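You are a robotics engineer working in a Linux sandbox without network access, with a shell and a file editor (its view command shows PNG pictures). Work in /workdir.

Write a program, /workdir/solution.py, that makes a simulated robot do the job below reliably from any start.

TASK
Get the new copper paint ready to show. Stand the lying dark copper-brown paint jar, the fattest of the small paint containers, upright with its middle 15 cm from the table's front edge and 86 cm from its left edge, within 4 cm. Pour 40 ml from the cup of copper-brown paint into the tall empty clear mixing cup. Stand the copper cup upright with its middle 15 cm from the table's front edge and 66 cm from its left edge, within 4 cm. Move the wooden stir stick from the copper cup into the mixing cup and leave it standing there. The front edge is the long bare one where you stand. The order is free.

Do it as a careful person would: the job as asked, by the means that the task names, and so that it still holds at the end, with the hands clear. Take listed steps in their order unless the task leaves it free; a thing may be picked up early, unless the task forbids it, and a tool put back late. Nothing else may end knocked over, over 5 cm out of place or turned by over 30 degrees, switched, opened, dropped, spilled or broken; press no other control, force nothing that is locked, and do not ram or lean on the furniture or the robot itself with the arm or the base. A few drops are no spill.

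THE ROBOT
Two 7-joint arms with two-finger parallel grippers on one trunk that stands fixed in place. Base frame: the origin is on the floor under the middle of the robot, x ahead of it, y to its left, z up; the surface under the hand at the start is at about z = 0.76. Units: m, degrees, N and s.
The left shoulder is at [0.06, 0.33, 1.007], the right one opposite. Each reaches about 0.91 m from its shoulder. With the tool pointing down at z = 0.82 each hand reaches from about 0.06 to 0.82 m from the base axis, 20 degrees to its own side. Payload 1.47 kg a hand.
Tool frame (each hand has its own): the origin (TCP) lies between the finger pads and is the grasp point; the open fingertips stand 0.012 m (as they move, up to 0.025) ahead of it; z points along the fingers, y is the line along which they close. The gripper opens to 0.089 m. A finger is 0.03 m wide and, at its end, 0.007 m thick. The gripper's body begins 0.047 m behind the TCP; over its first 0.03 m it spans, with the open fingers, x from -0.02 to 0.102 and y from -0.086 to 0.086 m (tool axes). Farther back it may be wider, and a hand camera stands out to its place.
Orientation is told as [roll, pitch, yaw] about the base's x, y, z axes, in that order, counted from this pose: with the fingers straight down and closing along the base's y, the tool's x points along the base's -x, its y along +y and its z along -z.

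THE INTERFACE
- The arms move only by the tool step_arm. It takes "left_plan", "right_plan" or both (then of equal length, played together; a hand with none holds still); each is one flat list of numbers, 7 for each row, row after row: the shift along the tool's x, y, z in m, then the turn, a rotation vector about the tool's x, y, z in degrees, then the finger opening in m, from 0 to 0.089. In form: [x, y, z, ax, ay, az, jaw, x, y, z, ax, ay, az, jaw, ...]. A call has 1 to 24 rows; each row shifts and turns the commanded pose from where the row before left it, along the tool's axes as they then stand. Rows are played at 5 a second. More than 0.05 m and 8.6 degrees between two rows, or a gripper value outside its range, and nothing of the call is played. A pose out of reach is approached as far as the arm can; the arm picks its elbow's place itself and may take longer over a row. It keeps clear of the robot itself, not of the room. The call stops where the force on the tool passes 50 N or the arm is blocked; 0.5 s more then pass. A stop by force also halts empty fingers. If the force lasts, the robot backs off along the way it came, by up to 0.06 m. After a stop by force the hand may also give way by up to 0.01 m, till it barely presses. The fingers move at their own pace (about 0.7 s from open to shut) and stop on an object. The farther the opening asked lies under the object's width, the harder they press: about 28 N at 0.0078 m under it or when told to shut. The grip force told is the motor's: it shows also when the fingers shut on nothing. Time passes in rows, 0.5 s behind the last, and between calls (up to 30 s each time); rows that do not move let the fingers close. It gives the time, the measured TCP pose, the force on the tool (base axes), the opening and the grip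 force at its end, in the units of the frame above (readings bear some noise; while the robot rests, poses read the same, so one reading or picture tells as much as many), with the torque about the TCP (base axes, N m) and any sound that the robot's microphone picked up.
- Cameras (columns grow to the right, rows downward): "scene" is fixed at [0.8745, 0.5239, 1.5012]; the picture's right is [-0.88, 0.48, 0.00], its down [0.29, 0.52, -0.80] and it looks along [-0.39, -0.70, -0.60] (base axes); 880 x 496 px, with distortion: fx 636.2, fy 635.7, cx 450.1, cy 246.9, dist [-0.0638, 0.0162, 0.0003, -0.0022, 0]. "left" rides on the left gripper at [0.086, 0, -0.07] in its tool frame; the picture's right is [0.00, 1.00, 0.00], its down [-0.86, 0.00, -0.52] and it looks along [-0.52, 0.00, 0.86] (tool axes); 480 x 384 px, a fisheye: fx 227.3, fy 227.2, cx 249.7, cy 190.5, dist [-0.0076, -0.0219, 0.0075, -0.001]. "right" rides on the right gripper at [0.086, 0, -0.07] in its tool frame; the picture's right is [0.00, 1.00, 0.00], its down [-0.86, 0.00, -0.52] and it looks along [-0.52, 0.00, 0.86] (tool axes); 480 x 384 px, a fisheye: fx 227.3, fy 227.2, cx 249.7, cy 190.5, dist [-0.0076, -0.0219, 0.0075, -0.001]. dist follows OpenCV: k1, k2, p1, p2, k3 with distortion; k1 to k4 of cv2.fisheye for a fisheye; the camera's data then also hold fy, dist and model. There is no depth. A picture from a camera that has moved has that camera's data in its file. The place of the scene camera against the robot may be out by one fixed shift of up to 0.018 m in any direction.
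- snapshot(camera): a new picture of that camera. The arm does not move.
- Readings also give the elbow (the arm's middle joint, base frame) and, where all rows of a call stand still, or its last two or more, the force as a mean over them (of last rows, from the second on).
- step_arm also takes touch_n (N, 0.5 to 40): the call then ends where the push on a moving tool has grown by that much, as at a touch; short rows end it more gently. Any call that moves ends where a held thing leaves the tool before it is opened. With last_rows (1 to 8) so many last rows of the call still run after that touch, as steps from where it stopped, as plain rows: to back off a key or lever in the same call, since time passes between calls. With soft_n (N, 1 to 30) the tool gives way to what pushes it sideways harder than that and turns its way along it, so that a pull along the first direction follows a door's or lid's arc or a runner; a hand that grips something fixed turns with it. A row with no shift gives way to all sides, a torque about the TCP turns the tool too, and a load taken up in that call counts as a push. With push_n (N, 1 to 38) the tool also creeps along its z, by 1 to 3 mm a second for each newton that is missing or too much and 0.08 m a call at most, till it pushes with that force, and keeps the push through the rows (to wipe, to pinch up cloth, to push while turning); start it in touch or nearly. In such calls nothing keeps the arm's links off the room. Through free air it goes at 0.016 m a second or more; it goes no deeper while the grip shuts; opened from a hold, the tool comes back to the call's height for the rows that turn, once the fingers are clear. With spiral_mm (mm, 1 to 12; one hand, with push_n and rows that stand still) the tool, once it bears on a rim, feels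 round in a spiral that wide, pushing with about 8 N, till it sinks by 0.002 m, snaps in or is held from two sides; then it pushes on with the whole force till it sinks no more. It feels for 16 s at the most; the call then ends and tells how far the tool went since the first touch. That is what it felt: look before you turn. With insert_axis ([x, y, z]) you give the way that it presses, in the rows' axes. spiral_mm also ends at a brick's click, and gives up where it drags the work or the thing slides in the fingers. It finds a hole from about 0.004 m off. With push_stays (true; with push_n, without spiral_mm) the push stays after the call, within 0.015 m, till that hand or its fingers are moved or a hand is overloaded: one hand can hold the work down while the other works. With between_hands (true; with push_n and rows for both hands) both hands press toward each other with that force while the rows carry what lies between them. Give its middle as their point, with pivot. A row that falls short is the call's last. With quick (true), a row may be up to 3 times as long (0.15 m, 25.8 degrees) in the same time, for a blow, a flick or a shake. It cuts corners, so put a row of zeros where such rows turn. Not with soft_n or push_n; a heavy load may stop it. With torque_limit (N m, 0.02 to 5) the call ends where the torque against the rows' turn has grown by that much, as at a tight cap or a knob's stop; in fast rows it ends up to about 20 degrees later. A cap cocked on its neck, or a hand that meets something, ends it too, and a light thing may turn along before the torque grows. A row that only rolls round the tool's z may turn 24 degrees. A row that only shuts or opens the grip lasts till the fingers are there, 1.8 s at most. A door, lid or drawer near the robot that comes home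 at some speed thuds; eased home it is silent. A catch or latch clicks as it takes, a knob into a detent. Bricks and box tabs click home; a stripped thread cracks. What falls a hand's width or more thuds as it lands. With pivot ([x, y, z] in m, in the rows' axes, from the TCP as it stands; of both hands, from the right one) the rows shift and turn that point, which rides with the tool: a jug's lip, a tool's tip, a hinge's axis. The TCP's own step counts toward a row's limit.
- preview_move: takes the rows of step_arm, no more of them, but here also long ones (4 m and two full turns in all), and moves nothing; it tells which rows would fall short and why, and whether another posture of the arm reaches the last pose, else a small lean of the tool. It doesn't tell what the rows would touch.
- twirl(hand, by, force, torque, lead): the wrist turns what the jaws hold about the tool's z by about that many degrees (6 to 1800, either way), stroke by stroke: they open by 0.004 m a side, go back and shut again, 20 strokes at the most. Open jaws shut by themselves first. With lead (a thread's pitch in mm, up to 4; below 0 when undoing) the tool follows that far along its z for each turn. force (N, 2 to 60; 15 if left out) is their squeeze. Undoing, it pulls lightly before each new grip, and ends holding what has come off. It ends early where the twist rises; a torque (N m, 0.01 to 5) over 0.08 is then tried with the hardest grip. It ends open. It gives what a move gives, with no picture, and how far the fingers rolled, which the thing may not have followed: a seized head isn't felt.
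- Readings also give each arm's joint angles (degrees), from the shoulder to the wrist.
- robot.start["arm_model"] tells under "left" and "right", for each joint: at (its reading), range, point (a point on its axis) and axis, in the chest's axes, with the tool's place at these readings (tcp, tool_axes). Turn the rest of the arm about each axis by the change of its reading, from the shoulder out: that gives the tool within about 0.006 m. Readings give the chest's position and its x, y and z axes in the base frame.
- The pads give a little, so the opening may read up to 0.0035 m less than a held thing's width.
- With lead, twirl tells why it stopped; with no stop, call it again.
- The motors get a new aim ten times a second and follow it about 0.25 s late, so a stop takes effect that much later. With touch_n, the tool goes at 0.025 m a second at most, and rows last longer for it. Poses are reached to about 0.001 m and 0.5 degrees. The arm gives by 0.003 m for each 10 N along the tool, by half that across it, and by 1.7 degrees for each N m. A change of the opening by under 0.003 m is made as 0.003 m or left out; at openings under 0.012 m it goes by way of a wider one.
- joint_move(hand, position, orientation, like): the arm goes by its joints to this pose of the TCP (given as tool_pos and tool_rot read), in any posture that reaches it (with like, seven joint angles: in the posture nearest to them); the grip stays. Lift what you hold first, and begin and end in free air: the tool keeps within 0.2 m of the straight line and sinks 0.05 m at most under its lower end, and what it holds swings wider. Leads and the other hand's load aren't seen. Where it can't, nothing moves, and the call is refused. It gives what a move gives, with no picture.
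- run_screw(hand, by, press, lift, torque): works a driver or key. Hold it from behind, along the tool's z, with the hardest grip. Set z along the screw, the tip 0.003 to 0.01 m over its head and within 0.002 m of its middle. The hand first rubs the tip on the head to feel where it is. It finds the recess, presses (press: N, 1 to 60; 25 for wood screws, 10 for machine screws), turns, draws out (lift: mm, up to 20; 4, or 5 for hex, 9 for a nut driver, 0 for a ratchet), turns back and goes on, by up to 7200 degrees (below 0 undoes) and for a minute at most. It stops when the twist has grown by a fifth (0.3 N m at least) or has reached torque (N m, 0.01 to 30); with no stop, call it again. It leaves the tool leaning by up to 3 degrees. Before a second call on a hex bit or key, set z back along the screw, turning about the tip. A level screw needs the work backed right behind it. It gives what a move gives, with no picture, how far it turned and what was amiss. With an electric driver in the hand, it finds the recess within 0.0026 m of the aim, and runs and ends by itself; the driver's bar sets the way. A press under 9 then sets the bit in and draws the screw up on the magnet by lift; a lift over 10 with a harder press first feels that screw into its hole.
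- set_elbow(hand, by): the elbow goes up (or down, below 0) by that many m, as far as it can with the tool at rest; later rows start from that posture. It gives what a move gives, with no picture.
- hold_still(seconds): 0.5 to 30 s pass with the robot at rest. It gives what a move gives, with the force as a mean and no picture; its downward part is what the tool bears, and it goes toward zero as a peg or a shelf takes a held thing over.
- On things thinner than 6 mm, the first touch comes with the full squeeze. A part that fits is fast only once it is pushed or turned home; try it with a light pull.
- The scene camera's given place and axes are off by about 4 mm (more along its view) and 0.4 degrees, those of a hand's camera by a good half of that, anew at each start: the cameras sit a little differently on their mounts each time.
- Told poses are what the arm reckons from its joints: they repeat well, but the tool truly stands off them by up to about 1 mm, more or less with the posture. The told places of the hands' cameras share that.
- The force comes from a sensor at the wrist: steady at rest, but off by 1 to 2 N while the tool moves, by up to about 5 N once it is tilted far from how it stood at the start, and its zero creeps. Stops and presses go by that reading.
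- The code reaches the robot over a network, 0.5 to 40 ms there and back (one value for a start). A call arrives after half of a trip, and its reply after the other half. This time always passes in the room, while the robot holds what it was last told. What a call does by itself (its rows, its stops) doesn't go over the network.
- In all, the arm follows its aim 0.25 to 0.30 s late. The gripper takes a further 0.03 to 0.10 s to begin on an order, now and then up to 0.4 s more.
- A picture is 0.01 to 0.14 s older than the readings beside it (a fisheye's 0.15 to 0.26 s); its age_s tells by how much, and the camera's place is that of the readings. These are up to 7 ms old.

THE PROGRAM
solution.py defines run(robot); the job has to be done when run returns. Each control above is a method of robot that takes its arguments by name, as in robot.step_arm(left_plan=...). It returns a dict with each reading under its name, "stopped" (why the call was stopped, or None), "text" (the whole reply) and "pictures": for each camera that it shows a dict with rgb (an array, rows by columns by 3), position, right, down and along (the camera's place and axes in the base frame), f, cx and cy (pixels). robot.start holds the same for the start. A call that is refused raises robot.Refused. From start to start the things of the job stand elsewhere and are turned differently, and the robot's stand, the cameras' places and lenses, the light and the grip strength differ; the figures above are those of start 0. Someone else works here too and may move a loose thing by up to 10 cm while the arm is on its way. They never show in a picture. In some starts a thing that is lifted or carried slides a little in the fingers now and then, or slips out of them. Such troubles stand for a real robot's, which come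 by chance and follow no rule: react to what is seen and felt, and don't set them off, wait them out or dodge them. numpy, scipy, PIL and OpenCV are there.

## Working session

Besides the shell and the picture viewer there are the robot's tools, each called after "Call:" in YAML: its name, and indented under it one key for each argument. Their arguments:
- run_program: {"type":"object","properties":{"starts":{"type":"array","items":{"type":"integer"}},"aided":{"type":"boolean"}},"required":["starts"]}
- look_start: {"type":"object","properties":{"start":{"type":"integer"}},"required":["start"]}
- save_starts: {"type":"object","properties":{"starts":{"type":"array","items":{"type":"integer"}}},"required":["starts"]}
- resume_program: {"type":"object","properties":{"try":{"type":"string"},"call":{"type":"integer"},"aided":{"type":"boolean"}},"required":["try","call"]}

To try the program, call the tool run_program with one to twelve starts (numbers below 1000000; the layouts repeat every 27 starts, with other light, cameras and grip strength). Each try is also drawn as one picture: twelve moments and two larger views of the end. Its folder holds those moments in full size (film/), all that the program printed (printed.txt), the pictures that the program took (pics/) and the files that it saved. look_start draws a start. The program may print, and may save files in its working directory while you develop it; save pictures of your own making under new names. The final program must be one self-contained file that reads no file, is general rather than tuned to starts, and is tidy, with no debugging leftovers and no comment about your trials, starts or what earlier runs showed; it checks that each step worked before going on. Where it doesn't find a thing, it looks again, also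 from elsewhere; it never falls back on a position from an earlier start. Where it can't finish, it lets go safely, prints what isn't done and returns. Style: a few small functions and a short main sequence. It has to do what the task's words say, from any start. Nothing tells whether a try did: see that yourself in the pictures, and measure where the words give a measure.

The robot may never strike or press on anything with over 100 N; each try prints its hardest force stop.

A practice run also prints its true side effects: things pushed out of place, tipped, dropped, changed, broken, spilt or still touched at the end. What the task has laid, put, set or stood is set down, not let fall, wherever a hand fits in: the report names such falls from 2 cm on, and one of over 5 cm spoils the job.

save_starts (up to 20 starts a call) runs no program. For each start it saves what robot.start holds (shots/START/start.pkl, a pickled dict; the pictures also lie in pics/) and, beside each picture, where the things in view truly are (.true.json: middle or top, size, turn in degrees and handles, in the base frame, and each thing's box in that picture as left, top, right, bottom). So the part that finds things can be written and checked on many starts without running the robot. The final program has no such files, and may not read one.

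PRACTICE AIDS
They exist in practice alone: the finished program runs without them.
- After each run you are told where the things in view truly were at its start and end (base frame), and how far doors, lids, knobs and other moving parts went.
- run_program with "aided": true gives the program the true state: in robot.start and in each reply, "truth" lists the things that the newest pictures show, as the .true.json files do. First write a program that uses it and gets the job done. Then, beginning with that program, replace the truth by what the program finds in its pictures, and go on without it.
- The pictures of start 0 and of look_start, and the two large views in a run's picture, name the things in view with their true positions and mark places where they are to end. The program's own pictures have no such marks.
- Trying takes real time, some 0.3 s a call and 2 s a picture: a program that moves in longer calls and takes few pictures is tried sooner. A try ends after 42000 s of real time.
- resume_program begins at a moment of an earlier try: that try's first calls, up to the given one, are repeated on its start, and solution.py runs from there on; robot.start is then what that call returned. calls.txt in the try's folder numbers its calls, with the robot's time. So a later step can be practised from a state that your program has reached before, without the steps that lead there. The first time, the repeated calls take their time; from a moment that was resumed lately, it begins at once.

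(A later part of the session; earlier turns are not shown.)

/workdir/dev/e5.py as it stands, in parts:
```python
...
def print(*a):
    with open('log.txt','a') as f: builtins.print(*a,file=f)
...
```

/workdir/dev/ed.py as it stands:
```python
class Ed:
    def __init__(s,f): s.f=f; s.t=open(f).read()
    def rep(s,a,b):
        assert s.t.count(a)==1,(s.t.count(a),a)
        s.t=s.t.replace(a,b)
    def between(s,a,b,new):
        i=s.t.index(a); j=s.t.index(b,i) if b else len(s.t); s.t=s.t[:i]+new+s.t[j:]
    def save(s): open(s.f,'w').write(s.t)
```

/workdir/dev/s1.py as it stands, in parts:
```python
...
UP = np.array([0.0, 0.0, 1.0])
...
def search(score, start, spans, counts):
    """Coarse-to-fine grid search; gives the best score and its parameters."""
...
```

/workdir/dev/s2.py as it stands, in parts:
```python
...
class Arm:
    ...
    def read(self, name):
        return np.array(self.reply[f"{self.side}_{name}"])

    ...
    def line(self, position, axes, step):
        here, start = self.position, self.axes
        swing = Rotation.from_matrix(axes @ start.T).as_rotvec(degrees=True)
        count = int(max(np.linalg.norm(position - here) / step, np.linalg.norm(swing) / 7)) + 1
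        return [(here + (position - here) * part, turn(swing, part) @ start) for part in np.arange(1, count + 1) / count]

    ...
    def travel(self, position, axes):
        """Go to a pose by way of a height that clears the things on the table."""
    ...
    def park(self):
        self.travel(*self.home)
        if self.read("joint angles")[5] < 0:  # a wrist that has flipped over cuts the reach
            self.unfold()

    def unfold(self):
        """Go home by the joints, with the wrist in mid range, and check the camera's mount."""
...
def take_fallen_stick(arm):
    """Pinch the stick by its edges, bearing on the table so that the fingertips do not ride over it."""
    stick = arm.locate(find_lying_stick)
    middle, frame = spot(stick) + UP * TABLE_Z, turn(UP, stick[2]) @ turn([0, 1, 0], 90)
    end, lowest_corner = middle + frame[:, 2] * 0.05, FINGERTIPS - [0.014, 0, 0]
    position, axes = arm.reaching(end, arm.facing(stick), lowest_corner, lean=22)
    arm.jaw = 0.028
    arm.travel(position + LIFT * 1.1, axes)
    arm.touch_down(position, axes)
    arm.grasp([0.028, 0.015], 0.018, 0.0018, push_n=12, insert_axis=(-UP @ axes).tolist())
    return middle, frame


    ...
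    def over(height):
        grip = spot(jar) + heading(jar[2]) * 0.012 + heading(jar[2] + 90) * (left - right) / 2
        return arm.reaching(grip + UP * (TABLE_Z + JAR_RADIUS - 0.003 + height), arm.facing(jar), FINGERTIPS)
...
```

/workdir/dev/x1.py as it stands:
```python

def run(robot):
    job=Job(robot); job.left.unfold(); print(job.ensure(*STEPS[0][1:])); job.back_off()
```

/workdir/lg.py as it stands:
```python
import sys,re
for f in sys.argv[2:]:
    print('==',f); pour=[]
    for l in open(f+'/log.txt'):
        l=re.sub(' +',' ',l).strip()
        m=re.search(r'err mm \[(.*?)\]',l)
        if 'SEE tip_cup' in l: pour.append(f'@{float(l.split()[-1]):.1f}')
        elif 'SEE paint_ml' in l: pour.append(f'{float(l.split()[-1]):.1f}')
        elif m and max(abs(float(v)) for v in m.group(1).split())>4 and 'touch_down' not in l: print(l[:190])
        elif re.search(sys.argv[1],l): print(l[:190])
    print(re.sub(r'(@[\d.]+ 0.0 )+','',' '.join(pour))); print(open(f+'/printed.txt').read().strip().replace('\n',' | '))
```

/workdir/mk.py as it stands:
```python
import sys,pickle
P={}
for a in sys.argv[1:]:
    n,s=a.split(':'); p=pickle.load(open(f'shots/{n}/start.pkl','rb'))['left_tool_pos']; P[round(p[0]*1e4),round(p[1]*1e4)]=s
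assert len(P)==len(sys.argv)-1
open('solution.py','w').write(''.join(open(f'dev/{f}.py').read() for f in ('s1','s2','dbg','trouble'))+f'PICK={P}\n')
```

Call:
resume_program:
  try: "018_start27"
  call: 47
  aided: true

```text
start 27: the program ran to its end; ended at 377 s after 206 calls; force stops 0; side effects: stick copper was dropped, not set down; picture: runs/025_start27/film.png
truly, at the start (base frame, m): copper paint jar middle [0.792, -0.192, 0.787], turned -88.0 degrees; bare table front top [0.317, -0.2, 0.76], turned -90.0 degrees; copper paint cup middle [0.669, 0.055, 0.806], turned -90.0 degrees; empty mixing cup middle [0.542, -0.07, 0.806], turned 97.0 degrees; copper stir stick middle [0.666, 0.074, 0.831], turned -169.0 degrees; cup pour top [0.542, -0.07, 0.766], turned 97.0 degrees; berry stir stick middle [0.673, -0.219, 0.831], turned -171.0 degrees; violet stir stick middle [0.683, -0.126, 0.831], turned 161.0 degrees; gold stir stick middle [0.681, -0.311, 0.831], turned -173.0 degrees; berry paint cup middle [0.676, -0.239, 0.806], turned -90.0 degrees; violet paint cup middle [0.676, -0.144, 0.806], turned -90.0 degrees; teal stir stick middle [0.673, -0.026, 0.831], turned 176.0 degrees; teal paint cup middle [0.671, -0.046, 0.806], turned -90.0 degrees; gold paint cup middle [0.683, -0.33, 0.806], turned -90.0 degrees; white stir stick middle [0.673, -0.447, 0.825], turned -103.0 degrees; small riser cup middle [0.57, 0.35, 0.788], turned -90.0 degrees
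truly, at the end (base frame, m): copper paint jar middle [0.792, -0.192, 0.787], turned -88.0 degrees; bare table front top [0.317, -0.2, 0.76], turned -90.0 degrees; copper paint cup middle [0.669, 0.057, 0.806], turned -90.0 degrees; empty mixing cup middle [0.542, -0.07, 0.806], turned 97.0 degrees; copper stir stick middle [0.562, 0.043, 0.763], turned -129.0 degrees; cup pour top [0.542, -0.07, 0.766], turned 97.0 degrees; teal stir stick middle [0.672, -0.027, 0.83], turned 178.0 degrees; teal paint cup middle [0.671, -0.046, 0.806], turned -90.0 degrees; small riser cup middle [0.57, 0.35, 0.788], turned -90.0 degrees; violet stir stick middle [0.682, -0.127, 0.83], turned 161.0 degrees; violet paint cup middle [0.676, -0.144, 0.806], turned -90.0 degrees; teal paint bottle middle [0.804, -0.04, 0.778], turned -88.0 degrees; small riser cup middle [0.74, 0.35, 0.788], turned -90.0 degrees; white stir stick middle [0.673, -0.447, 0.825], turned -103.0 degrees; blank canvas middle [0.655, 0.435, 0.819], turned -90.0 degrees; berry stir stick middle [0.673, -0.219, 0.831], turned -171.0 degrees
truly, parts that move: kitchen scale tare button slides from 0 (shut) to 2 (open) mm: -0 at the start, -0 to -0 on the way, -0 at the end
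22 0.015 12 w 0.0173 15.9 | 15.8 [0.773, 0.775] 16.6 [0.773, 0.775] 16.4 [0.773, 0.775] 16.6 [0.772, 0.775] 0.0115
22 0.0158 12 w 0.0173 28.2 | 27.6 [0.773, 0.775] 27.9 [0.773, 0.775] 27.8 [0.773, 0.775] 27.9 [0.772, 0.775] 0.0112
32 0.015 12 w 0.0177 18.5 | 18.8 [0.775, 0.777] 18.8 [0.775, 0.777] 18.4 [0.775, 0.777] 18.2 [0.775, 0.777] 0.0127
14 0.015 15 w 0.0173 16.2 | 16.2 [0.77, 0.772] 16.1 [0.769, 0.772] 16.0 [0.769, 0.772] 16.4 [0.769, 0.772] 0.0079
22 0.015 25 w 0.0173 16.2 | 16.6 [0.764, 0.766] 16.6 [0.764, 0.766] 16.5 [0.764, 0.766] 16.7 [0.763, 0.766] 0.0023
22 0.011 15 w 0.0173 16.6 | 17.2 [0.769, 0.772] 16.9 [0.769, 0.772] 16.2 [0.769, 0.772] 16.4 [0.769, 0.772] 0.0081
42 0.015 15 w 0.0177 16.9 | 16.2 [0.772, 0.774] 16.2 [0.772, 0.774] 15.9 [0.772, 0.774] 16.8 [0.772, 0.774] 0.0103
```

```bash
cd /workdir && python - <<'E'
import sys; sys.path.insert(0,'dev')
from ed import Ed
e=Ed('dev/s2.py')
e.rep('''push_n=12, insert_axis=(-UP @ axes).tolist())''','''push_n=15)''')
e.rep('''lowest_corner, lean=22)''','''lowest_corner, lean=28)''')
e.rep('''        count = int(max(np.linalg.norm(position - here) / step, np.linalg.norm(swing) / 7)) + 1
''','''        count = int(max(np.linalg.norm(position - here) / step, np.linalg.norm(swing) / (3 if self.taken else 7))) + 1
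''')
e.save()
E
cat dev/s1.py dev/s2.py dev/dbg.py dev/x1.py > solution.py
```

```text
(no output)
```

Call:
resume_program:
  try: "018_start27"
  call: 47
  aided: true

```text
start 27: the program ran to its end; ended at 200 s after 83 calls; force stops 0; side effects: stick copper was dropped, not set down; picture: runs/026_start27/film.png
truly, at the start (base frame, m): copper paint jar middle [0.792, -0.192, 0.787], turned -88.0 degrees; bare table front top [0.317, -0.2, 0.76], turned -90.0 degrees; copper paint cup middle [0.669, 0.055, 0.806], turned -90.0 degrees; empty mixing cup middle [0.542, -0.07, 0.806], turned 97.0 degrees; copper stir stick middle [0.666, 0.074, 0.831], turned -169.0 degrees; cup pour top [0.542, -0.07, 0.766], turned 97.0 degrees; berry stir stick middle [0.673, -0.219, 0.831], turned -171.0 degrees; violet stir stick middle [0.683, -0.126, 0.831], turned 161.0 degrees; gold stir stick middle [0.681, -0.311, 0.831], turned -173.0 degrees; berry paint cup middle [0.676, -0.239, 0.806], turned -90.0 degrees; violet paint cup middle [0.676, -0.144, 0.806], turned -90.0 degrees; teal stir stick middle [0.673, -0.026, 0.831], turned 176.0 degrees; teal paint cup middle [0.671, -0.046, 0.806], turned -90.0 degrees; gold paint cup middle [0.683, -0.33, 0.806], turned -90.0 degrees; white stir stick middle [0.673, -0.447, 0.825], turned -103.0 degrees; small riser cup middle [0.57, 0.35, 0.788], turned -90.0 degrees
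truly, at the end (base frame, m): copper paint jar middle [0.792, -0.192, 0.787], turned -88.0 degrees; bare table front top [0.317, -0.2, 0.76], turned -90.0 degrees; copper paint cup middle [0.669, 0.057, 0.806], turned -90.0 degrees; empty mixing cup middle [0.545, -0.081, 0.806], turned 98.0 degrees; copper stir stick middle [0.543, 0.033, 0.763], turned 163.0 degrees; cup pour top [0.545, -0.081, 0.766], turned 98.0 degrees; small riser cup middle [0.57, 0.35, 0.788], turned -90.0 degrees; blank canvas middle [0.655, 0.435, 0.819], turned -90.0 degrees; small riser cup middle [0.57, 0.52, 0.788], turned -90.0 degrees; white stir stick middle [0.673, -0.447, 0.825], turned -103.0 degrees; measuring jug middle [0.697, -0.465, 0.822], turned 133.0 degrees; drip tray middle [0.655, 0.435, 0.773], turned -90.0 degrees; kitchen scale middle [0.575, -0.7, 0.771], turned -90.0 degrees; gold stir stick middle [0.681, -0.311, 0.831], turned -173.0 degrees; kitchen scale tare button middle [0.489, -0.755, 0.781], slid to -0.0 (shut 0.0, open 0.002); gold paint cup middle [0.683, -0.33, 0.806], turned -90.0 degrees
truly, parts that move: kitchen scale tare button slides from 0 (shut) to 2 (open) mm: -0 at the start, -0 to -0 on the way, -0 at the end; teal bottle lid turns from 0 (shut) to 150 (open) degrees: 0 at the start, 0 to 0 on the way, 0 at the end
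move_stick: the held thing slipped out of the fingers
move_stick: the held thing slipped out of the fingers
move_stick: the held thing slipped out of the fingers
move_stick: the left hand met something: stopped in row 5 (left hand): the force on the tool changed by as much as was asked; the commanded pose now lies on the row's line, as far along as the tool got
False
```

Call:
resume_program:
  try: "021_start29"
  call: 38
  aided: true

```text
start 29: the program ran to its end; ended at 115 s after 45 calls; force stops 0; side effects: none; picture: runs/027_start29/film.png
truly, at the start (base frame, m): copper paint jar middle [0.792, -0.092, 0.787], turned -88.0 degrees; bare table front top [0.317, -0.1, 0.76], turned -90.0 degrees; copper paint cup middle [0.669, 0.155, 0.806], turned -90.0 degrees; empty mixing cup middle [0.552, 0.051, 0.806], turned 130.0 degrees; copper stir stick middle [0.666, 0.174, 0.831], turned -169.0 degrees; cup pour top [0.552, 0.051, 0.766], turned 130.0 degrees; kitchen scale tare button middle [0.489, -0.655, 0.781], slid to -0.0 (shut 0.0, open 0.002); kitchen scale middle [0.575, -0.6, 0.771], turned -90.0 degrees; spinner switch middle [0.458, -0.86, 0.784], turned to -12.0 degrees (shut -12.0, open 12.0); white stir stick middle [0.673, -0.347, 0.825], turned -103.0 degrees
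truly, at the end (base frame, m): copper paint jar middle [0.792, -0.092, 0.787], turned -88.0 degrees; bare table front top [0.317, -0.1, 0.76], turned -90.0 degrees; copper paint cup middle [0.668, 0.156, 0.806], turned -90.0 degrees; empty mixing cup middle [0.547, 0.054, 0.806], turned 130.0 degrees; copper stir stick middle [0.563, 0.045, 0.83], turned 60.0 degrees; cup pour top [0.547, 0.054, 0.766], turned 130.0 degrees; teal stir stick middle [0.672, 0.073, 0.83], turned 178.0 degrees; teal paint cup middle [0.671, 0.054, 0.806], turned -90.0 degrees; violet stir stick middle [0.683, -0.026, 0.831], turned 161.0 degrees; violet paint cup middle [0.676, -0.044, 0.806], turned -90.0 degrees; berry stir stick middle [0.673, -0.119, 0.831], turned -171.0 degrees; berry paint cup middle [0.676, -0.139, 0.806], turned -90.0 degrees; teal paint bottle middle [0.804, 0.06, 0.778], turned -88.0 degrees; violet paint bottle middle [0.792, -0.043, 0.778], turned -86.0 degrees; gold stir stick middle [0.681, -0.211, 0.831], turned -173.0 degrees; kitchen scale tare button middle [0.489, -0.655, 0.781], slid to -0.0 (shut 0.0, open 0.002)
truly, parts that move: kitchen scale tare button slides from 0 (shut) to 2 (open) mm: -0 at the start, -0 to -0 on the way, -0 at the end; spinner switch turns from -12 (shut) to 12 (open) degrees: -12 at the start, -12 to -12 on the way, -12 at the end; teal bottle lid turns from 0 (shut) to 150 (open) degrees: 0 at the start, 0 to 0 on the way, 0 at the end
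move_stick: the left hand fell short of [0.49 0.09 0.98]
While backing off: the left hand fell short of [0.44 0.38 1.1 ]
move_stick: the left hand fell short of [0.49 0.09 0.98]
While backing off: the left hand fell short of [0.44 0.38 1.1 ]
move_stick: the left hand fell short of [0.49 0.09 0.98]
While backing off: the left hand fell short of [0.44 0.38 1.1 ]
move_stick: the left hand fell short of [0.49 0.09 0.98]
While backing off: the left hand fell short of [0.44 0.38 1.1 ]
False
While backing off: the left hand fell short of [0.44 0.38 1.1 ]
```

Call:
resume_program:
  try: "021_start34"
  call: 37
  aided: true

```text
start 34: the program ran to its end; ended at 118 s after 40 calls; force stops 0; side effects: none; picture: runs/028_start34/film.png
truly, at the start (base frame, m): copper paint jar middle [0.842, -0.142, 0.787], turned -88.0 degrees; bare table front top [0.367, -0.15, 0.76], turned -90.0 degrees; copper paint cup middle [0.719, 0.105, 0.806], turned -90.0 degrees; empty mixing cup middle [0.579, 0.019, 0.806], turned 90.0 degrees; copper stir stick middle [0.716, 0.124, 0.831], turned -169.0 degrees; cup pour top [0.579, 0.019, 0.766], turned 90.0 degrees; kitchen scale tare button middle [0.539, -0.705, 0.781], slid to -0.0 (shut 0.0, open 0.002); kitchen scale middle [0.625, -0.65, 0.771], turned -90.0 degrees; spinner switch middle [0.508, -0.91, 0.784], turned to -12.0 degrees (shut -12.0, open 12.0); spinner plate middle [0.665, -0.91, 0.819], turned to -0.0 degrees (shut 0.0, open 360.0); paint spinner middle [0.665, -0.91, 0.815], turned -90.0 degrees; white stir stick middle [0.723, -0.398, 0.825], turned -103.0 degrees
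truly, at the end (base frame, m): copper paint jar middle [0.842, -0.142, 0.787], turned -88.0 degrees; bare table front top [0.367, -0.15, 0.76], turned -90.0 degrees; copper paint cup middle [0.718, 0.108, 0.806], turned -90.0 degrees; empty mixing cup middle [0.569, 0.025, 0.806], turned 90.0 degrees; copper stir stick middle [0.585, 0.015, 0.83], turned 57.0 degrees; cup pour top [0.569, 0.025, 0.766], turned 90.0 degrees; small riser cup middle [0.62, 0.4, 0.788], turned -90.0 degrees; kitchen scale tare button middle [0.539, -0.705, 0.781], slid to -0.0 (shut 0.0, open 0.002); blank canvas middle [0.705, 0.485, 0.819], turned -90.0 degrees; kitchen scale middle [0.625, -0.65, 0.771], turned -90.0 degrees; small riser cup middle [0.62, 0.57, 0.788], turned -90.0 degrees; white stir stick middle [0.723, -0.398, 0.825], turned -103.0 degrees; measuring jug middle [0.747, -0.415, 0.822], turned 133.0 degrees; drip tray middle [0.705, 0.485, 0.773], turned -90.0 degrees
truly, parts that move: kitchen scale tare button slides from 0 (shut) to 2 (open) mm: -0 at the start, -0 to -0 on the way, -0 at the end; spinner switch turns from -12 (shut) to 12 (open) degrees: -12 at the start, -12 to -12 on the way, -12 at the end; spinner plate turns from 0 (shut) to 360 (open) degrees: -0 at the start, -0 to -0 on the way, -0 at the end; teal bottle lid turns from 0 (shut) to 150 (open) degrees: 0 at the start, 0 to 0 on the way, 0 at the end
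True
```

```bash
cd /workdir; f(){ sed 's/  */ /g; s/follow<//; s/left //; s/the force on the tool//; s/(left hand)//; s/<take_fallen_stick//' | cut -c1-160; }; grep -A14 'set_jaw<grasp' runs/027_start29/log.txt | f | sed -n 2,13p; echo;  grep -A9 'set_jaw<grasp' runs/028_start34/log.txt | f | sed -n 2,9p; echo; grep 'held thing\|CHG' runs/026_start27/log.txt | f
```

```text
t=85.0 set_jaw<grasp [0.426 0.236 0.789] err mm [ 0.3 -1.6 0.4] q [ 94. -29. -99. 159. -14. 8. -60.] F [-2.1 1.7 13.2] w 0.0176 18.0 
t=88.0 move_stick [0.426 0.235 0.94 ] err mm [ 0.3 0.2 -4.9] q [ 60. -42. -56. 153. -16. 38. -48.] F [0.1 0.3 0. ] w 0.0176 17.1 
t=88.9 travel<move_stick [0.426 0.235 0.961] err mm [-0.3 0.1 0.2] q [ 58. -44. -52. 150. -15. 43. -46.] F [ 0.2 0.6 -0.2] w 0.0176 17.9 
t=100.8 travel<move_stick [0.563 0.044 1.039] err mm [ 0.3 -0.2 -1.6] q [ 118. -26. -82. 120. -48. 34. -148.] F [ 0.2 1. -0.5] w 0.0176 18.0 
t=103.4 move_stick [0.563 0.044 0.889] err mm [ 1.1 -0.3 0.4] q [ 149. -25. -123. 125. -75. 14. -123.] F [0.3 0.6 0.5] w 0.0176 17.8 
t=104.9 set_jaw<release<move_stick [0.564 0.044 0.89 ] err mm [-0.5 0.4 -0.4] q [ 149. -25. -122. 125. -76. 14. -123.] F [ 0.6 1.1 -0.7] w 0.0243 0.1 
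t=106.5 release<move_stick [0.527 0.065 0.946] err mm [-0.7 0.4 0.2] q [ 113. -17. -87. 135. -54. 14. -139.] F [ 0.6 0.5 -0.4] w 0.0243 0.0 
t=109.3 travel<look_down<locate [0.488 0.087 0.977] err mm [ 29.8 -16.9 -23.6] q [ 121. -74. -77. 131. -87. 60. -175.] F [ 0.7 0.8 -0.2] w 0.0888 0.1 
t=110.1 travel<park<back_off [0.44 0.38 1.1 ] err mm [ 78. -309.8 -146.5] q [ 121. -74. -77. 131. -87. 60. -175.] F [ 0.7 0.8 -0.2] w 0.0888 0.1 
t=110.8 travel<look_down<locate [0.488 0.087 0.977] err mm [ 29.7 -16.9 -23.6] q [ 121. -74. -77. 131. -87. 60. -175.] F [0.6 0.9 0. ] w 0.0888 0.1 
t=111.6 travel<park<back_off [0.44 0.38 1.1 ] err mm [ 78. -309.8 -146.5] q [ 121. -74. -77. 131. -87. 60. -175.] F [ 0.6 1. -0.6] w 0.0888 0.2 
t=112.4 travel<look_down<locate [0.488 0.087 0.977] err mm [ 29.7 -16.9 -23.6] q [ 121. -74. -77. 131. -87. 60. -175.] F [0.5 1.1 0. ] w 0.0888 0.0 

t=85.3 set_jaw<grasp [0.52 0.114 0.791] err mm [ 3.9 -2. 0.1] q [ 37. 18. -12. 142. -6. -9. 12.] F [-3.8 0.5 14.9] w 0.0175 16.8 
t=87.5 move_stick [0.524 0.112 0.941] err mm [-1.2 0.5 -8. ] q [ 40. -4. -15. 139. -11. 18. 14.] F [-1.2 -0.9 0.2] w 0.0175 15.8 
t=88.5 travel<move_stick [0.523 0.112 0.961] err mm [ 0.4 -0.3 -0.7] q [ 40. -7. -15. 137. -11. 23. 14.] F [-1.3 -0.9 0.5] w 0.0175 16.1 
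t=101.7 travel<move_stick [0.586 0.013 1.036] err mm [1.4 0.2 1.6] q [ 67. 5. -36. 115. 7. 25. 175.] F [-1.5 -0.5 0.2] w 0.0175 16.3 
t=104.5 move_stick [0.586 0.013 0.886] err mm [-0.6 0.4 -0.5] q [ 52. 20. -18. 123. 34. 4. 153.] F [-1.1 -1. 2. ] w 0.0175 16.5 
t=106.1 set_jaw<release<move_stick [0.586 0.013 0.886] err mm [-0.2 0.1 -1.1] q [ 52. 20. -17. 123. 34. 4. 153.] F [-1.6 -0.6 1.1] w 0.0243 0.0 
t=107.8 release<move_stick [0.551 0.034 0.941] err mm [-0.4 -0.5 0.2] q [ 69. 6. -36. 132. 13. 8. 170.] F [-1.3 -0.6 0.1] w 0.0243 0.0 
t=114.2 travel<look_down<locate [0.516 0.055 0.977] err mm [-0.2 0. 0.6] q [ 49. 5. -19. 113. 2. 53. -1.] F [-0.5 -0.1 0.1] w 0.0888 0.1 

t=98.2 travel<move_stick [ 0.549 -0.074 1.039] err mm [-37.9 130.3 -65.8] q [ 50. -5. -20. 133. 10. 25. 13.] F [ 0.1 0. -0.1] w 0.0147 0.2 stopped in row 11 : t
CHG copper stir stick [0.542, 0.052, 0.763] -> [0.561, 0.038, 0.763] 106.0 90
t=128.5 move_stick [0.514 0.024 0.942] err mm [ -0.8 2.5 -11. ] q [ 48. 8. -8. 120. -34. 41. 80.] F [-0.1 0.4 -0.2] w 0.0145 0.0 stopped in row 8 : the held thi
CHG copper stir stick [0.561, 0.038, 0.763] -> [0.557, 0.053, 0.763] -45.0 90
t=164.7 travel<move_stick [ 0.551 -0.073 1.04 ] err mm [-20.1 68.8 -57.8] q [ 70. 18. -33. 98. -6. 61. 112.] F [0. 0.1 0.1] w 0.0147 0.1 stopped in row 11 : the
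CHG empty mixing cup [0.542, -0.07, 0.806] -> [0.544, -0.081, 0.806] 98.0 0
CHG copper stir stick [0.557, 0.053, 0.763] -> [0.543, 0.033, 0.763] 163.0 90
```

```bash
cd /workdir && python - <<'E'
import sys; sys.path.insert(0,'dev')
from ed import Ed
e=Ed('dev/s2.py')
e.between('    def park(self):','    def unfold(self):','''    def park(self):
        """Go home; by the joints where one is at its stop or the wrist has flipped over."""
        try:
            self.travel(*self.home)
        except Trouble:
            self.unfold()
        if self.read("joint angles")[5] < 0:
            self.unfold()

''')
e.save()
E
python mk.py 29:stick_far 28:jar_carry 35:mix_late 38:cup_low; python -m pyflakes solution.py 2>/dev/null | head
```

```text
(no output)
```

Call:
run_program:
  starts: [29,28,35,38]
  aided: true

```text
start 29: the program ran to its end; ended at 316 s after 233 calls; force stops 0; side effects: none; picture: runs/029_start29/film.png
truly, at the start (base frame, m): copper paint jar middle [0.792, -0.092, 0.787], turned -88.0 degrees; bare table front top [0.317, -0.1, 0.76], turned -90.0 degrees; copper paint cup middle [0.669, 0.155, 0.806], turned -90.0 degrees; empty mixing cup middle [0.552, 0.051, 0.806], turned 130.0 degrees; copper stir stick middle [0.666, 0.174, 0.831], turned -169.0 degrees; cup pour top [0.552, 0.051, 0.766], turned 130.0 degrees; kitchen scale tare button middle [0.489, -0.655, 0.781], slid to -0.0 (shut 0.0, open 0.002); kitchen scale middle [0.575, -0.6, 0.771], turned -90.0 degrees; spinner switch middle [0.458, -0.86, 0.784], turned to -12.0 degrees (shut -12.0, open 12.0); white stir stick middle [0.673, -0.347, 0.825], turned -103.0 degrees
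truly, at the end (base frame, m): copper paint jar middle [0.342, -0.051, 0.809], turned 15.0 degrees; bare table front top [0.317, -0.1, 0.76], turned -90.0 degrees; copper paint cup middle [0.343, 0.146, 0.804], turned -130.0 degrees; empty mixing cup middle [0.546, 0.054, 0.806], turned 130.0 degrees; copper stir stick middle [0.562, 0.045, 0.83], turned 60.0 degrees; cup pour top [0.546, 0.054, 0.766], turned 130.0 degrees; small riser cup middle [0.57, 0.45, 0.788], turned -90.0 degrees; kitchen scale tare button middle [0.489, -0.655, 0.781], slid to -0.0 (shut 0.0, open 0.002); kitchen scale middle [0.575, -0.6, 0.771], turned -90.0 degrees; blank canvas middle [0.655, 0.535, 0.819], turned -90.0 degrees; white stir stick middle [0.673, -0.347, 0.825], turned -103.0 degrees; measuring jug middle [0.697, -0.365, 0.822], turned 133.0 degrees; small riser cup middle [0.57, 0.62, 0.788], turned -90.0 degrees; drip tray middle [0.655, 0.535, 0.773], turned -90.0 degrees; small riser cup middle [0.74, 0.45, 0.788], turned -90.0 degrees
truly, parts that move: kitchen scale tare button slides from 0 (shut) to 2 (open) mm: -0 at the start, -0 to -0 on the way, -0 at the end; spinner switch turns from -12 (shut) to 12 (open) degrees: -12 at the start, -12 to -12 on the way, -12 at the end; teal bottle lid turns from 0 (shut) to 150 (open) degrees: 0 at the start, 0 to 0 on the way, 0 at the end; berry bottle lid turns from 0 (shut) to 150 (open) degrees: 0 at the start, 0 to 0 on the way, 0 at the end; violet bottle lid turns from 0 (shut) to 150 (open) degrees: 0 at the start, 0 to 0 on the way, 0 at the end
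SCENARIO stick_far
move_stick: the held thing slipped out of the fingers
move_stick: the left hand fell short of [0.49 0.09 0.98]
Paint in the mixing cup: 41 ml by its level, 39 ml by the tilt.
All done.

start 28: the program ran to its end; ended at 285 s after 216 calls; force stops 0; side effects: none; picture: runs/029_start28/film.png
truly, at the start (base frame, m): copper paint jar middle [0.792, -0.192, 0.787], turned -88.0 degrees; bare table front top [0.317, -0.2, 0.76], turned -90.0 degrees; copper paint cup middle [0.669, 0.055, 0.806], turned -90.0 degrees; empty mixing cup middle [0.51, -0.058, 0.806], turned 54.0 degrees; copper stir stick middle [0.666, 0.074, 0.831], turned -169.0 degrees; cup pour top [0.51, -0.058, 0.766], turned 54.0 degrees; berry stir stick middle [0.673, -0.219, 0.831], turned -171.0 degrees; gold stir stick middle [0.681, -0.311, 0.831], turned -173.0 degrees; berry paint cup middle [0.676, -0.239, 0.806], turned -90.0 degrees; violet stir stick middle [0.683, -0.126, 0.831], turned 161.0 degrees; violet paint cup middle [0.676, -0.144, 0.806], turned -90.0 degrees; gold paint cup middle [0.683, -0.33, 0.806], turned -90.0 degrees; white stir stick middle [0.673, -0.447, 0.825], turned -103.0 degrees
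truly, at the end (base frame, m): copper paint jar middle [0.341, -0.151, 0.809], turned -6.0 degrees; bare table front top [0.317, -0.2, 0.76], turned -90.0 degrees; copper paint cup middle [0.342, 0.047, 0.804], turned -130.0 degrees; empty mixing cup middle [0.51, -0.058, 0.806], turned 54.0 degrees; copper stir stick middle [0.501, -0.074, 0.83], turned 152.0 degrees; cup pour top [0.51, -0.058, 0.766], turned 54.0 degrees; small riser cup middle [0.57, 0.35, 0.788], turned -90.0 degrees; blank canvas middle [0.655, 0.435, 0.819], turned -90.0 degrees; white stir stick middle [0.673, -0.447, 0.825], turned -103.0 degrees; small riser cup middle [0.57, 0.52, 0.788], turned -90.0 degrees; measuring jug middle [0.697, -0.465, 0.822], turned 133.0 degrees; drip tray middle [0.655, 0.435, 0.773], turned -90.0 degrees; kitchen scale middle [0.575, -0.7, 0.771], turned -90.0 degrees; gold stir stick middle [0.681, -0.311, 0.831], turned -173.0 degrees; kitchen scale tare button middle [0.489, -0.755, 0.781], slid to -0.0 (shut 0.0, open 0.002); gold paint cup middle [0.683, -0.33, 0.806], turned -90.0 degrees
truly, parts that move: kitchen scale tare button slides from 0 (shut) to 2 (open) mm: -0 at the start, -0 to -0 on the way, -0 at the end; teal bottle lid turns from 0 (shut) to 150 (open) degrees: 0 at the start, 0 to 0 on the way, 0 at the end; berry bottle lid turns from 0 (shut) to 150 (open) degrees: 0 at the start, 0 to 0 on the way, 0 at the end; violet bottle lid turns from 0 (shut) to 150 (open) degrees: 0 at the start, 0 to 0 on the way, 0 at the end
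SCENARIO jar_carry
place_jar: the held thing slipped out of the fingers
Paint in the mixing cup: 43 ml by its level, 41 ml by the tilt.
All done.

start 35: the program ran to its end; ended at 351 s after 247 calls; force stops 0; side effects: cup pour was pushed out of place; picture: runs/029_start35/film.png
truly, at the start (base frame, m): copper paint jar middle [0.792, -0.192, 0.787], turned -88.0 degrees; bare table front top [0.317, -0.2, 0.76], turned -90.0 degrees; copper paint cup middle [0.669, 0.055, 0.806], turned -90.0 degrees; empty mixing cup middle [0.507, -0.047, 0.806], turned 86.0 degrees; copper stir stick middle [0.666, 0.074, 0.831], turned -169.0 degrees; cup pour top [0.507, -0.047, 0.766], turned 86.0 degrees
truly, at the end (base frame, m): copper paint jar middle [0.34, -0.151, 0.809], turned 15.0 degrees; bare table front top [0.317, -0.2, 0.76], turned -90.0 degrees; copper paint cup middle [0.339, 0.046, 0.804], turned -130.0 degrees; empty mixing cup middle [0.479, 0.043, 0.806], turned 86.0 degrees; copper stir stick middle [0.471, 0.027, 0.831], turned 154.0 degrees; cup pour top [0.479, 0.043, 0.766], turned 86.0 degrees; small riser cup middle [0.57, 0.35, 0.788], turned -90.0 degrees; blank canvas middle [0.655, 0.435, 0.819], turned -90.0 degrees; small riser cup middle [0.57, 0.52, 0.788], turned -90.0 degrees; white stir stick middle [0.673, -0.447, 0.825], turned -103.0 degrees; measuring jug middle [0.697, -0.465, 0.822], turned 133.0 degrees; drip tray middle [0.655, 0.435, 0.773], turned -90.0 degrees; kitchen scale middle [0.575, -0.7, 0.771], turned -90.0 degrees; gold stir stick middle [0.681, -0.311, 0.831], turned -173.0 degrees; kitchen scale tare button middle [0.489, -0.755, 0.781], slid to -0.0 (shut 0.0, open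 0.002); gold paint cup middle [0.683, -0.33, 0.806], turned -90.0 degrees
truly, parts that move: kitchen scale tare button slides from 0 (shut) to 2 (open) mm: -0 at the start, -0 to -0 on the way, -0 at the end; teal bottle lid turns from 0 (shut) to 150 (open) degrees: 0 at the start, 0 to 0 on the way, 0 at the end; violet bottle lid turns from 0 (shut) to 150 (open) degrees: 0 at the start, 0 to 0 on the way, 0 at the end; berry bottle lid turns from 0 (shut) to 150 (open) degrees: 0 at the start, 0 to 0 on the way, 0 at the end
SCENARIO mix_late
pour_paint: the mixing cup has moved
Paint in the mixing cup: 44 ml by its level, 41 ml by the tilt.
Not done: pouring no more than was asked

start 38: the program ran to its end; ended at 346 s after 251 calls; force stops 0; side effects: none; picture: runs/029_start38/film.png
truly, at the start (base frame, m): copper paint jar middle [0.792, -0.192, 0.787], turned -88.0 degrees; bare table front top [0.317, -0.2, 0.76], turned -90.0 degrees; copper paint cup middle [0.669, 0.055, 0.806], turned -90.0 degrees; empty mixing cup middle [0.523, -0.057, 0.806], turned -130.0 degrees; copper stir stick middle [0.666, 0.074, 0.831], turned -169.0 degrees; cup pour top [0.523, -0.057, 0.766], turned -130.0 degrees; teal stir stick middle [0.673, -0.026, 0.831], turned 176.0 degrees; berry stir stick middle [0.673, -0.219, 0.831], turned -171.0 degrees; small riser cup middle [0.57, 0.35, 0.788], turned -90.0 degrees; violet stir stick middle [0.683, -0.126, 0.831], turned 161.0 degrees; teal paint cup middle [0.671, -0.046, 0.806], turned -90.0 degrees
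truly, at the end (base frame, m): copper paint jar middle [0.338, -0.152, 0.809], turned 14.0 degrees; bare table front top [0.317, -0.2, 0.76], turned -90.0 degrees; copper paint cup middle [0.339, 0.047, 0.804], turned -131.0 degrees; empty mixing cup middle [0.523, -0.057, 0.806], turned -130.0 degrees; copper stir stick middle [0.515, -0.074, 0.83], turned 148.0 degrees; cup pour top [0.523, -0.057, 0.766], turned -130.0 degrees; small riser cup middle [0.57, 0.35, 0.788], turned -90.0 degrees; blank canvas middle [0.655, 0.435, 0.819], turned -90.0 degrees; small riser cup middle [0.57, 0.52, 0.788], turned -90.0 degrees; white stir stick middle [0.673, -0.447, 0.825], turned -103.0 degrees; measuring jug middle [0.697, -0.465, 0.822], turned 133.0 degrees; drip tray middle [0.655, 0.435, 0.773], turned -90.0 degrees; kitchen scale middle [0.575, -0.7, 0.771], turned -90.0 degrees; gold stir stick middle [0.681, -0.311, 0.831], turned -173.0 degrees; kitchen scale tare button middle [0.489, -0.755, 0.781], slid to -0.0 (shut 0.0, open 0.002); gold paint cup middle [0.683, -0.33, 0.806], turned -90.0 degrees
truly, parts that move: kitchen scale tare button slides from 0 (shut) to 2 (open) mm: -0 at the start, -0 to -0 on the way, -0 at the end; teal bottle lid turns from 0 (shut) to 150 (open) degrees: 0 at the start, 0 to 0 on the way, 0 at the end; violet bottle lid turns from 0 (shut) to 150 (open) degrees: 0 at the start, 0 to 0 on the way, 0 at the end; berry bottle lid turns from 0 (shut) to 150 (open) degrees: 0 at the start, 0 to 0 on the way, 0 at the end
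SCENARIO cup_low
pour_paint: the held thing slipped out of the fingers
pour_paint: something lies in the way
Paint in the mixing cup: 41 ml by its level, 39 ml by the tilt.
All done.
```

```bash
cd /workdir; f(){ sed 's/  */ /g; s/follow<//; s/left //; s/the force on the tool//; s/(left hand)//; s/<take_fallen_stick//' | cut -c1-175; }; for s in 28 29 35 38; do python lg.py xxxx runs/029_start$s | grep '@'; done; grep -B3 -A6 'touch_down<put_cup.*stopped' runs/029_start38/log.txt | f | head -24; grep -h 'touch_down<p.*stopped' runs/029_*/log.txt runs/021_*/log.txt runs/014_*/log.txt | sed -E 's/.*touch_down<([a-z_]+).*err mm \[(.*)\] q.*/\1 \2/' | awk '{printf "%s:%s ", substr($1,1,3),$4}'
```

```text
0.0 0.0 @66.0 10.3 @66.6 14.7 @67.2 18.9 @67.8 22.2 @68.4 24.7 @69.0 26.7 @69.6 28.3 @70.2 31.2 @70.8 33.2 @71.4 35.1 @72.0 38.2 @72.6 39.5 @0.0 42.9
0.0 0.0 @66.0 3.5 @66.6 16.0 @67.2 16.6 @67.8 19.3 @68.4 22.0 @69.0 24.5 @69.6 26.3 @70.2 28.9 @70.8 31.4 @71.4 32.8 @72.0 34.7 @72.6 37.8 @73.2 39.5 @0.0 40.8
0.0 0.0 0.0 @61.5 1.0 @63.0 12.7 @63.6 17.0 @64.2 20.4 @64.8 23.2 @65.4 26.5 @66.0 28.3 @66.6 31.6 @67.2 33.6 @67.8 35.9 @68.4 38.4 @69.0 40.5 @0.0 44.2
0.0 0.0 0.0 @67.5 10.3 @68.1 13.2 @68.7 17.2 @69.3 20.1 @69.9 22.6 @70.5 24.5 @71.1 26.9 @71.7 29.9 @72.3 31.2 @72.9 33.0 @73.5 35.1 @74.1 37.2 @74.7 39.5 @0.0 41.2
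SEE paint_ml 41.1811
t=192.1 put_cup<pour_paint [0.341 0.056 0.963] err mm [ 1.7 -0. -0.8] q [ -87. 48. 108. 152. 28. 37. -103.] F [ 0.2 0.3 -0.7] w 0.0588 3.8 
t=198.2 touch_down<put_cup [0.341 0.056 0.838] err mm [-0.8 0.4 -0.1] q [ -68. 52. 81. 153. 28. 24. -121.] F [ 0.2 0.2 -0.7] w 0.0644 20.0 
t=199.2 touch_down<put_cup [0.341 0.056 0.798] err mm [-1. 0.4 38.5] q [ -68. 52. 80. 153. 28. 24. -121.] F [ 0.2 0. -0.4] w 0.0628 12.0 stopped in row 3 :  changed by as much
t=200.9 put_back<back_off [0.34 0.056 0.963] err mm [0.4 0.5 0.1] q [ -88. 48. 109. 152. 29. 38. -103.] F [ 0. 0.4 -0.9] w 0.0628 12.9 
t=204.2 put_back<back_off [0.658 0.08 0.963] err mm [ 0. -0.2 -0.9] q [-48. 47. 75. 115. 36. 12. -94.] F [-0.1 -0.2 -0.6] w 0.0628 12.8 
t=210.1 put_back<back_off [0.658 0.08 0.813] err mm [-0.1 -0.5 24.5] q [ -43. 66. 69. 114. 34. 2. -110.] F [ 0.2 -0.4 -1. ] w 0.0628 12.9 stopped in row 17 :  changed by as mu
t=211.6 set_jaw<release [0.658 0.08 0.837] err mm [0.1 0.1 0.2] q [ -43. 66. 69. 114. 34. 2. -110.] F [ 0.2 -0.5 -0.6] w 0.0888 0.1 
t=213.1 release<put_back [0.632 0.136 0.869] err mm [-0.5 -0.2 0.7] q [ -56. 59. 74. 123. 34. 7. -108.] F [ 0.2 -0.5 -0.4] w 0.0888 0.1 
t=214.3 travel<park [0.631 0.136 0.961] err mm [ 1. 0.4 -0.1] q [-62. 47. 81. 123. 36. 15. -98.] F [ 0.2 0. -0.3] w 0.0888 0.0 
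--
t=242.7 take_cup<place_cup [0.644 0.109 0.963] err mm [-1.1 0.6 -0.8] q [-133. -21. 136. 114. 97. 60. -121.] F [ 0. -0.2 -0.6] w 0.0596 5.4 
t=246.4 put_cup<place_cup [0.341 0.056 0.963] err mm [ 0.3 -0.2 -0.7] q [-126. 17. 142. 148. 64. 63. -128.] F [ 0.1 0. -0.9] w 0.0596 5.8 
t=251.9 touch_down<put_cup [0.341 0.056 0.838] err mm [ 0.1 -0.4 1.2] q [-124. -11. 139. 147. 82. 72. -154.] F [-0.1 0. -0.8] w 0.0596 5.4 
t=254.7 touch_down<put_cup [0.341 0.056 0.798] err mm [ 0.6 -0.4 14. ] q [-124. -18. 139. 146. 86. 75. -158.] F [ 0. 0.4 -0.9] w 0.0596 5.6 stopped in row 11 :  changed by as 
t=256.4 set_jaw<release [0.341 0.055 0.812] err mm [0. 0. 0.] q [-124. -18. 139. 146. 86. 75. -158.] F [ 0. 0.5 -0.5] w 0.0888 0.0 
t=257.9 release<put_cup [0.357 0.115 0.844] err mm [0.2 0. 0.3] q [-127. -12. 130. 145. 73. 78. -155.] F [-0.1 0.2 -0.4] w 0.0888 0.1 
t=259.1 travel<look_down [0.358 0.116 0.961] err mm [-0.5 0.7 0.2] q [-128. 17. 133. 146. 54. 70. -129.] F [-0.1 0. -0.8] w 0.0888 0.1 
t=262.0 travel<look_down [0.287 0.099 0.977] err mm [0.4 0.4 0.2] q [-129. 38. 175. 151. -4. 57. 3.] F [ 0. -0.2 -0.1] w 0.0888 0.1 
PIC 50 left
CHG copper paint cup [0.666, 0.063, 0.806] -> [0.339, 0.047, 0.804] -131.0 0
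put:12.2 pla:13.1 pla:14.1 put:12.3 pla:12.9 pla:13.3 put:15.1 pla:12.8 pla:14.1 put:38.5 put:14. pla:13.1 pla:14.5 put:12.1 pla:12.9 pla:14.8 put:12.9 pla:13.2 pla:12.9 put:12.2 pla:12.6 pla:14. put:13.9 pla:17.4 pla:12.2 put:14.2 pla:12.7 pla:13.6 put:2.6 pla:18.6 pla:14.3 put:12.5 pla:12.3 pla:14.1 put:13.3 pla:13.1 pla:16. put:12.4 pla:12.6 pla:11.9 put:13.7 pla:12.7 pla:11.7 put:13.1 pla:13.2 pla:13.6 put:12. pla:13. pla:14.8 put:4.9 pla:13. pla:14. put:12.2 pla:13.4 pla:12.7 put:8.6 pla:13.1 pla:13.5 put:13.1 pla:13.1 pla:13.7 put:12.9 pla:12.9 pla:14.5 put:13.2 pla:13.1 pla:12.3 put:11.6 pla:13.1 pla:14.1 put:12.6 pla:12.7 pla:13.7 
```

```bash
cd /workdir && python - <<'E'
import glob,re
rows={}
for R in sorted(glob.glob('runs/0*')):
    try: L=open(R+'/log.txt').read().splitlines()
    except: continue
    v=[]
    for l in L:
        m=re.search(r' left follow<(\S+) .* w ([\d.]+) ([\d.]+)',l)
        if m and re.match(r'(tip_cup|travel<dose|put_cup|touch_down<put_cup)',m[1]): v.append((float(m[2])*1e3,float(m[3])))
    if v: rows.setdefault(int(R.split('start')[1]),[]).append((R[5:8],v))
out=[]
for s,rs in rows.items():
    for r,v in rs: out.append((min(a for a,b in v),s,r,v[0],min(b for a,b in v),max(v)))
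out.sort()
print(len(rows),len(out))
for o in out[:14]+out[-5:]: print('minw %.1f start %d run %s first %.1f/%.1f minF %.1f max %.1f/%.1f'%(o[0],o[1],o[2],*o[3],o[4],*o[5]))
print('slid:',[(o[1],o[2],'%.1f/%.0f>%.1f/%.0f'%(*o[3],*o[5])) for o in out if o[5][0]-o[0]>1.2])
print(sorted(round(o[3][1]) for o in out))
E
grep 'set_jaw<grasp' runs/029_start38/log.txt | sed 's/  */ /g' | cut -c1-170
```

```text
17 35
minw 58.8 start 33 run 021 first 60.1/7.5 minF 4.0 max 60.1/7.5
minw 58.8 start 38 run 029 first 60.0/5.9 minF 3.8 max 64.4/20.0
minw 59.5 start 10 run 018 first 60.5/11.1 minF 6.7 max 60.5/11.8
minw 60.1 start 30 run 018 first 60.5/11.0 minF 10.2 max 60.5/11.0
minw 60.3 start 33 run 018 first 61.6/10.3 minF 6.6 max 61.6/10.6
minw 60.5 start 2 run 018 first 60.5/10.1 minF 8.6 max 60.5/10.3
minw 60.5 start 30 run 015 first 60.9/10.7 minF 10.3 max 60.9/11.5
minw 60.5 start 30 run 021 first 60.5/11.0 minF 9.1 max 60.9/11.3
minw 60.5 start 36 run 015 first 60.5/11.0 minF 10.0 max 60.8/11.2
minw 60.7 start 22 run 018 first 60.7/13.1 minF 12.4 max 60.7/14.1
minw 60.8 start 29 run 015 first 60.8/12.5 minF 11.8 max 61.1/13.0
minw 60.8 start 29 run 018 first 60.8/11.1 minF 10.8 max 60.8/12.0
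minw 60.8 start 29 run 021 first 61.1/11.9 minF 10.5 max 61.1/12.6
minw 60.8 start 29 run 029 first 61.1/11.7 minF 10.7 max 61.1/12.0
minw 61.6 start 27 run 018 first 61.6/9.9 minF 9.0 max 61.6/10.6
minw 61.6 start 33 run 015 first 61.6/9.9 minF 9.1 max 61.6/10.4
minw 61.7 start 7 run 018 first 61.7/9.6 minF 8.8 max 61.7/10.2
minw 61.7 start 31 run 021 first 62.0/9.3 minF 8.2 max 62.0/10.1
minw 61.9 start 28 run 015 first 61.9/12.1 minF 11.4 max 61.9/12.9
slid: [(33, '021', '60.1/8>60.1/8'), (38, '029', '60.0/6>64.4/20'), (33, '018', '61.6/10>61.6/11')]
[6, 8, 8, 9, 9, 9, 9, 9, 10, 10, 10, 10, 10, 10, 10, 10, 10, 11, 11, 11, 11, 11, 11, 11, 11, 11, 12, 12, 12, 12, 12, 12, 13, 13, 14]
t=35.7 left follow<set_jaw<grasp [0.657 0.111 0.893] err mm [1. 0.1 0.5] q [ 25. 22. -6. 113. 55. 19. -14.] F [ 0. -0.6 1.3] w 0.0016 17.1 
t=73.8 left follow<set_jaw<grasp [0.664 0.065 0.815] err mm [-0.4 0.1 -0.4] q [ 13. 38. -1. 105. 103. 47. -139.] F [ 0.1 -0.1 -0.4] w 0.072 0.0 
t=75.9 left follow<set_jaw<grasp [0.664 0.065 0.814] err mm [0.1 0.3 0.5] q [ 13. 38. -1. 105. 103. 47. -139.] F [0. 0.1 2.4] w 0.062 11.9 
t=117.1 left follow<set_jaw<grasp [0.658 0.08 0.812] err mm [0. 0. 0.] q [ -42. 69. 68. 113. 32. 1. -111.] F [ 0.2 -0.1 -0.4] w 0.072 0.1 
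t=118.8 left follow<set_jaw<grasp [0.658 0.08 0.812] err mm [0. 0.3 0.5] q [ -42. 69. 68. 113. 32. 1. -111.] F [-0.1 0.2 -0.2] w 0.0612 11.7 
t=237.4 left follow<set_jaw<grasp [0.661 0.074 0.813] err mm [-0.5 -1.6 0. ] q [-139. -43. 146. 108. 115. 64. -134.] F [ 0.1 -0.1 -0.1] w 0.072 0.1 
t=239.1 left follow<set_jaw<grasp [0.66 0.073 0.813] err mm [0. 0.1 0.4] q [-139. -43. 146. 108. 115. 64. -134.] F [0. 0. 0.] w 0.06 5.1 
t=281.7 right follow<set_jaw<grasp [ 0.799 -0.193 0.805] err mm [ 0.2 0.4 -0.3] q [ 6. 61. 10. 55. -13. 53. 15.] F [-0.8 0.1 3.5] w 0.0508 20.4 
t=305.7 right follow<set_jaw<grasp [ 0.395 -0.265 0.795] err mm [-0.1 0. -0.2] q [-18. 6. 47. 147. -53. 53. -34.] F [-0.5 0.4 -0.3] w 0.0508 21.1 
```

```bash
cd /workdir; python - <<'E'
import re
for R in ('029_start38','021_start33','018_start10'):
    o=[];last=None
    for l in open(f'runs/{R}/log.txt'):
        m=re.search(r't=([\d.]+) left follow<(\S+) .* w ([\d.]+) ([\d.]+)',l)
        if m and .055<float(m[3])<.07:
            if last is None or abs(float(m[3])-last)>.0003: o.append(f'{m[1]} {m[2][:12]} {float(m[3])*1e3:.1f}/{m[4]}')
            last=float(m[3])
        if l.startswith('CHG copper paint cup'): o.append(l.split('->')[1].strip())
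    print(R,' | '.join(o),'\n')
E
grep -n '0\.05[0-9]*\b' dev/e5.py | head -12; grep -h 'cupheld\|grip' runs/009_start*/printed.txt | head -8 | cut -c1-160
```

```text
029_start38 75.9 set_jaw<gras 62.0/11.9 | 81.4 set_jaw<_sli 58.0/0.1 | [0.663, 0.071, 0.806] -89.0 0 | 118.8 set_jaw<gras 61.2/11.7 | 122.4 take_cup<pou 60.0/6.4 | [0.485, -0.063, 0.964] -105.0 6 | 130.1 tip_cup<dose 59.6/4.9 | [0.473, -0.067, 0.921] -105.0 47 | [0.474, -0.067, 0.916] -104.0 50 | [0.473, -0.068, 0.91] -103.0 55 | [0.475, -0.066, 0.906] -102.0 57 | [0.476, -0.066, 0.906] -100.0 65 | [0.486, -0.065, 0.966] -107.0 9 | 192.1 put_cup<pour 58.8/3.8 | 198.2 touch_down<p 64.4/20.0 | 199.2 touch_down<p 62.8/12.0 | [0.666, 0.063, 0.806] -91.0 0 | 239.1 set_jaw<gras 60.0/5.1 | 242.7 take_cup<pla 59.6/5.4 | [0.339, 0.047, 0.804] -131.0 0 

021_start33 94.1 set_jaw<gras 61.6/9.9 | 95.8 take_cup<pou 61.1/9.7 | 100.2 travel<dose 60.1/7.5 | [0.5, -0.04, 0.961] -105.0 4 | 105.4 tip_cup<dose 59.5/6.1 | [0.487, -0.042, 0.921] -103.0 46 | [0.485, -0.043, 0.918] -103.0 48 | [0.487, -0.042, 0.916] -103.0 49 | [0.486, -0.042, 0.912] -102.0 53 | [0.488, -0.042, 0.904] -100.0 58 | [0.49, -0.041, 0.906] -98.0 64 | [0.489, -0.043, 0.904] -99.0 64 | [0.49, -0.041, 0.906] -98.0 66 | [0.499, -0.041, 0.969] -107.0 9 | 169.6 touch_down<p 58.8/4.0 | [0.341, 0.049, 0.804] -132.0 0 

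018_start10 72.1 set_jaw<gras 60.5/11.6 | [0.494, -0.125, 0.955] -104.0 0 | [0.473, -0.129, 0.915] -97.0 48 | [0.473, -0.129, 0.901] -93.0 59 | [0.473, -0.129, 0.898] -92.0 62 | [0.494, -0.125, 0.956] -105.0 0 | 141.5 put_cup<pour 59.5/6.7 | [0.39, 0.115, 0.804] -131.0 0 

51:    L.jaw=0.089; L.move(L.p+[0,0.05,0.04],aim(-45,25)); view(L,at(M),-45,25,1.06); look(L,'mix2')
60:    L.move(g,Rg,step=0.015); L.grip(0.072); L.grip(0.059); look(L,'cupheld'); inhand(L,C,'grip')
85:    Rr.jaw=0.056
92:        Rr.move(g+UP*0.14,aim(h,lean+6)); Rr.move(g+UP*0.055,aim(h,lean+1)); look(Rr,'jarpre')
96:    ck(Rr.move(g+UP*0.05,aim(h,lean+1),step=0.015)); 
113:    L.move([0.55,0.05,1.08],aim(-15,28)); look(L,'survey')
114:    for f,args in((stick,()),(pour,(tab+[0.023,0.25],)),(jar,(tab+[0.023,0.05],))):
119:            L.jaw=0.089; L.move(L.p+UP*0.05); L.move(*LP); Rr.move(Rr.p+heading(-105)*0.05+UP*0.03);Rr.move(Rr.p+UP*0.15); Rr.move([0.55,-0.2,1.08],aim(5,28)); look(Rr,'survey')
```

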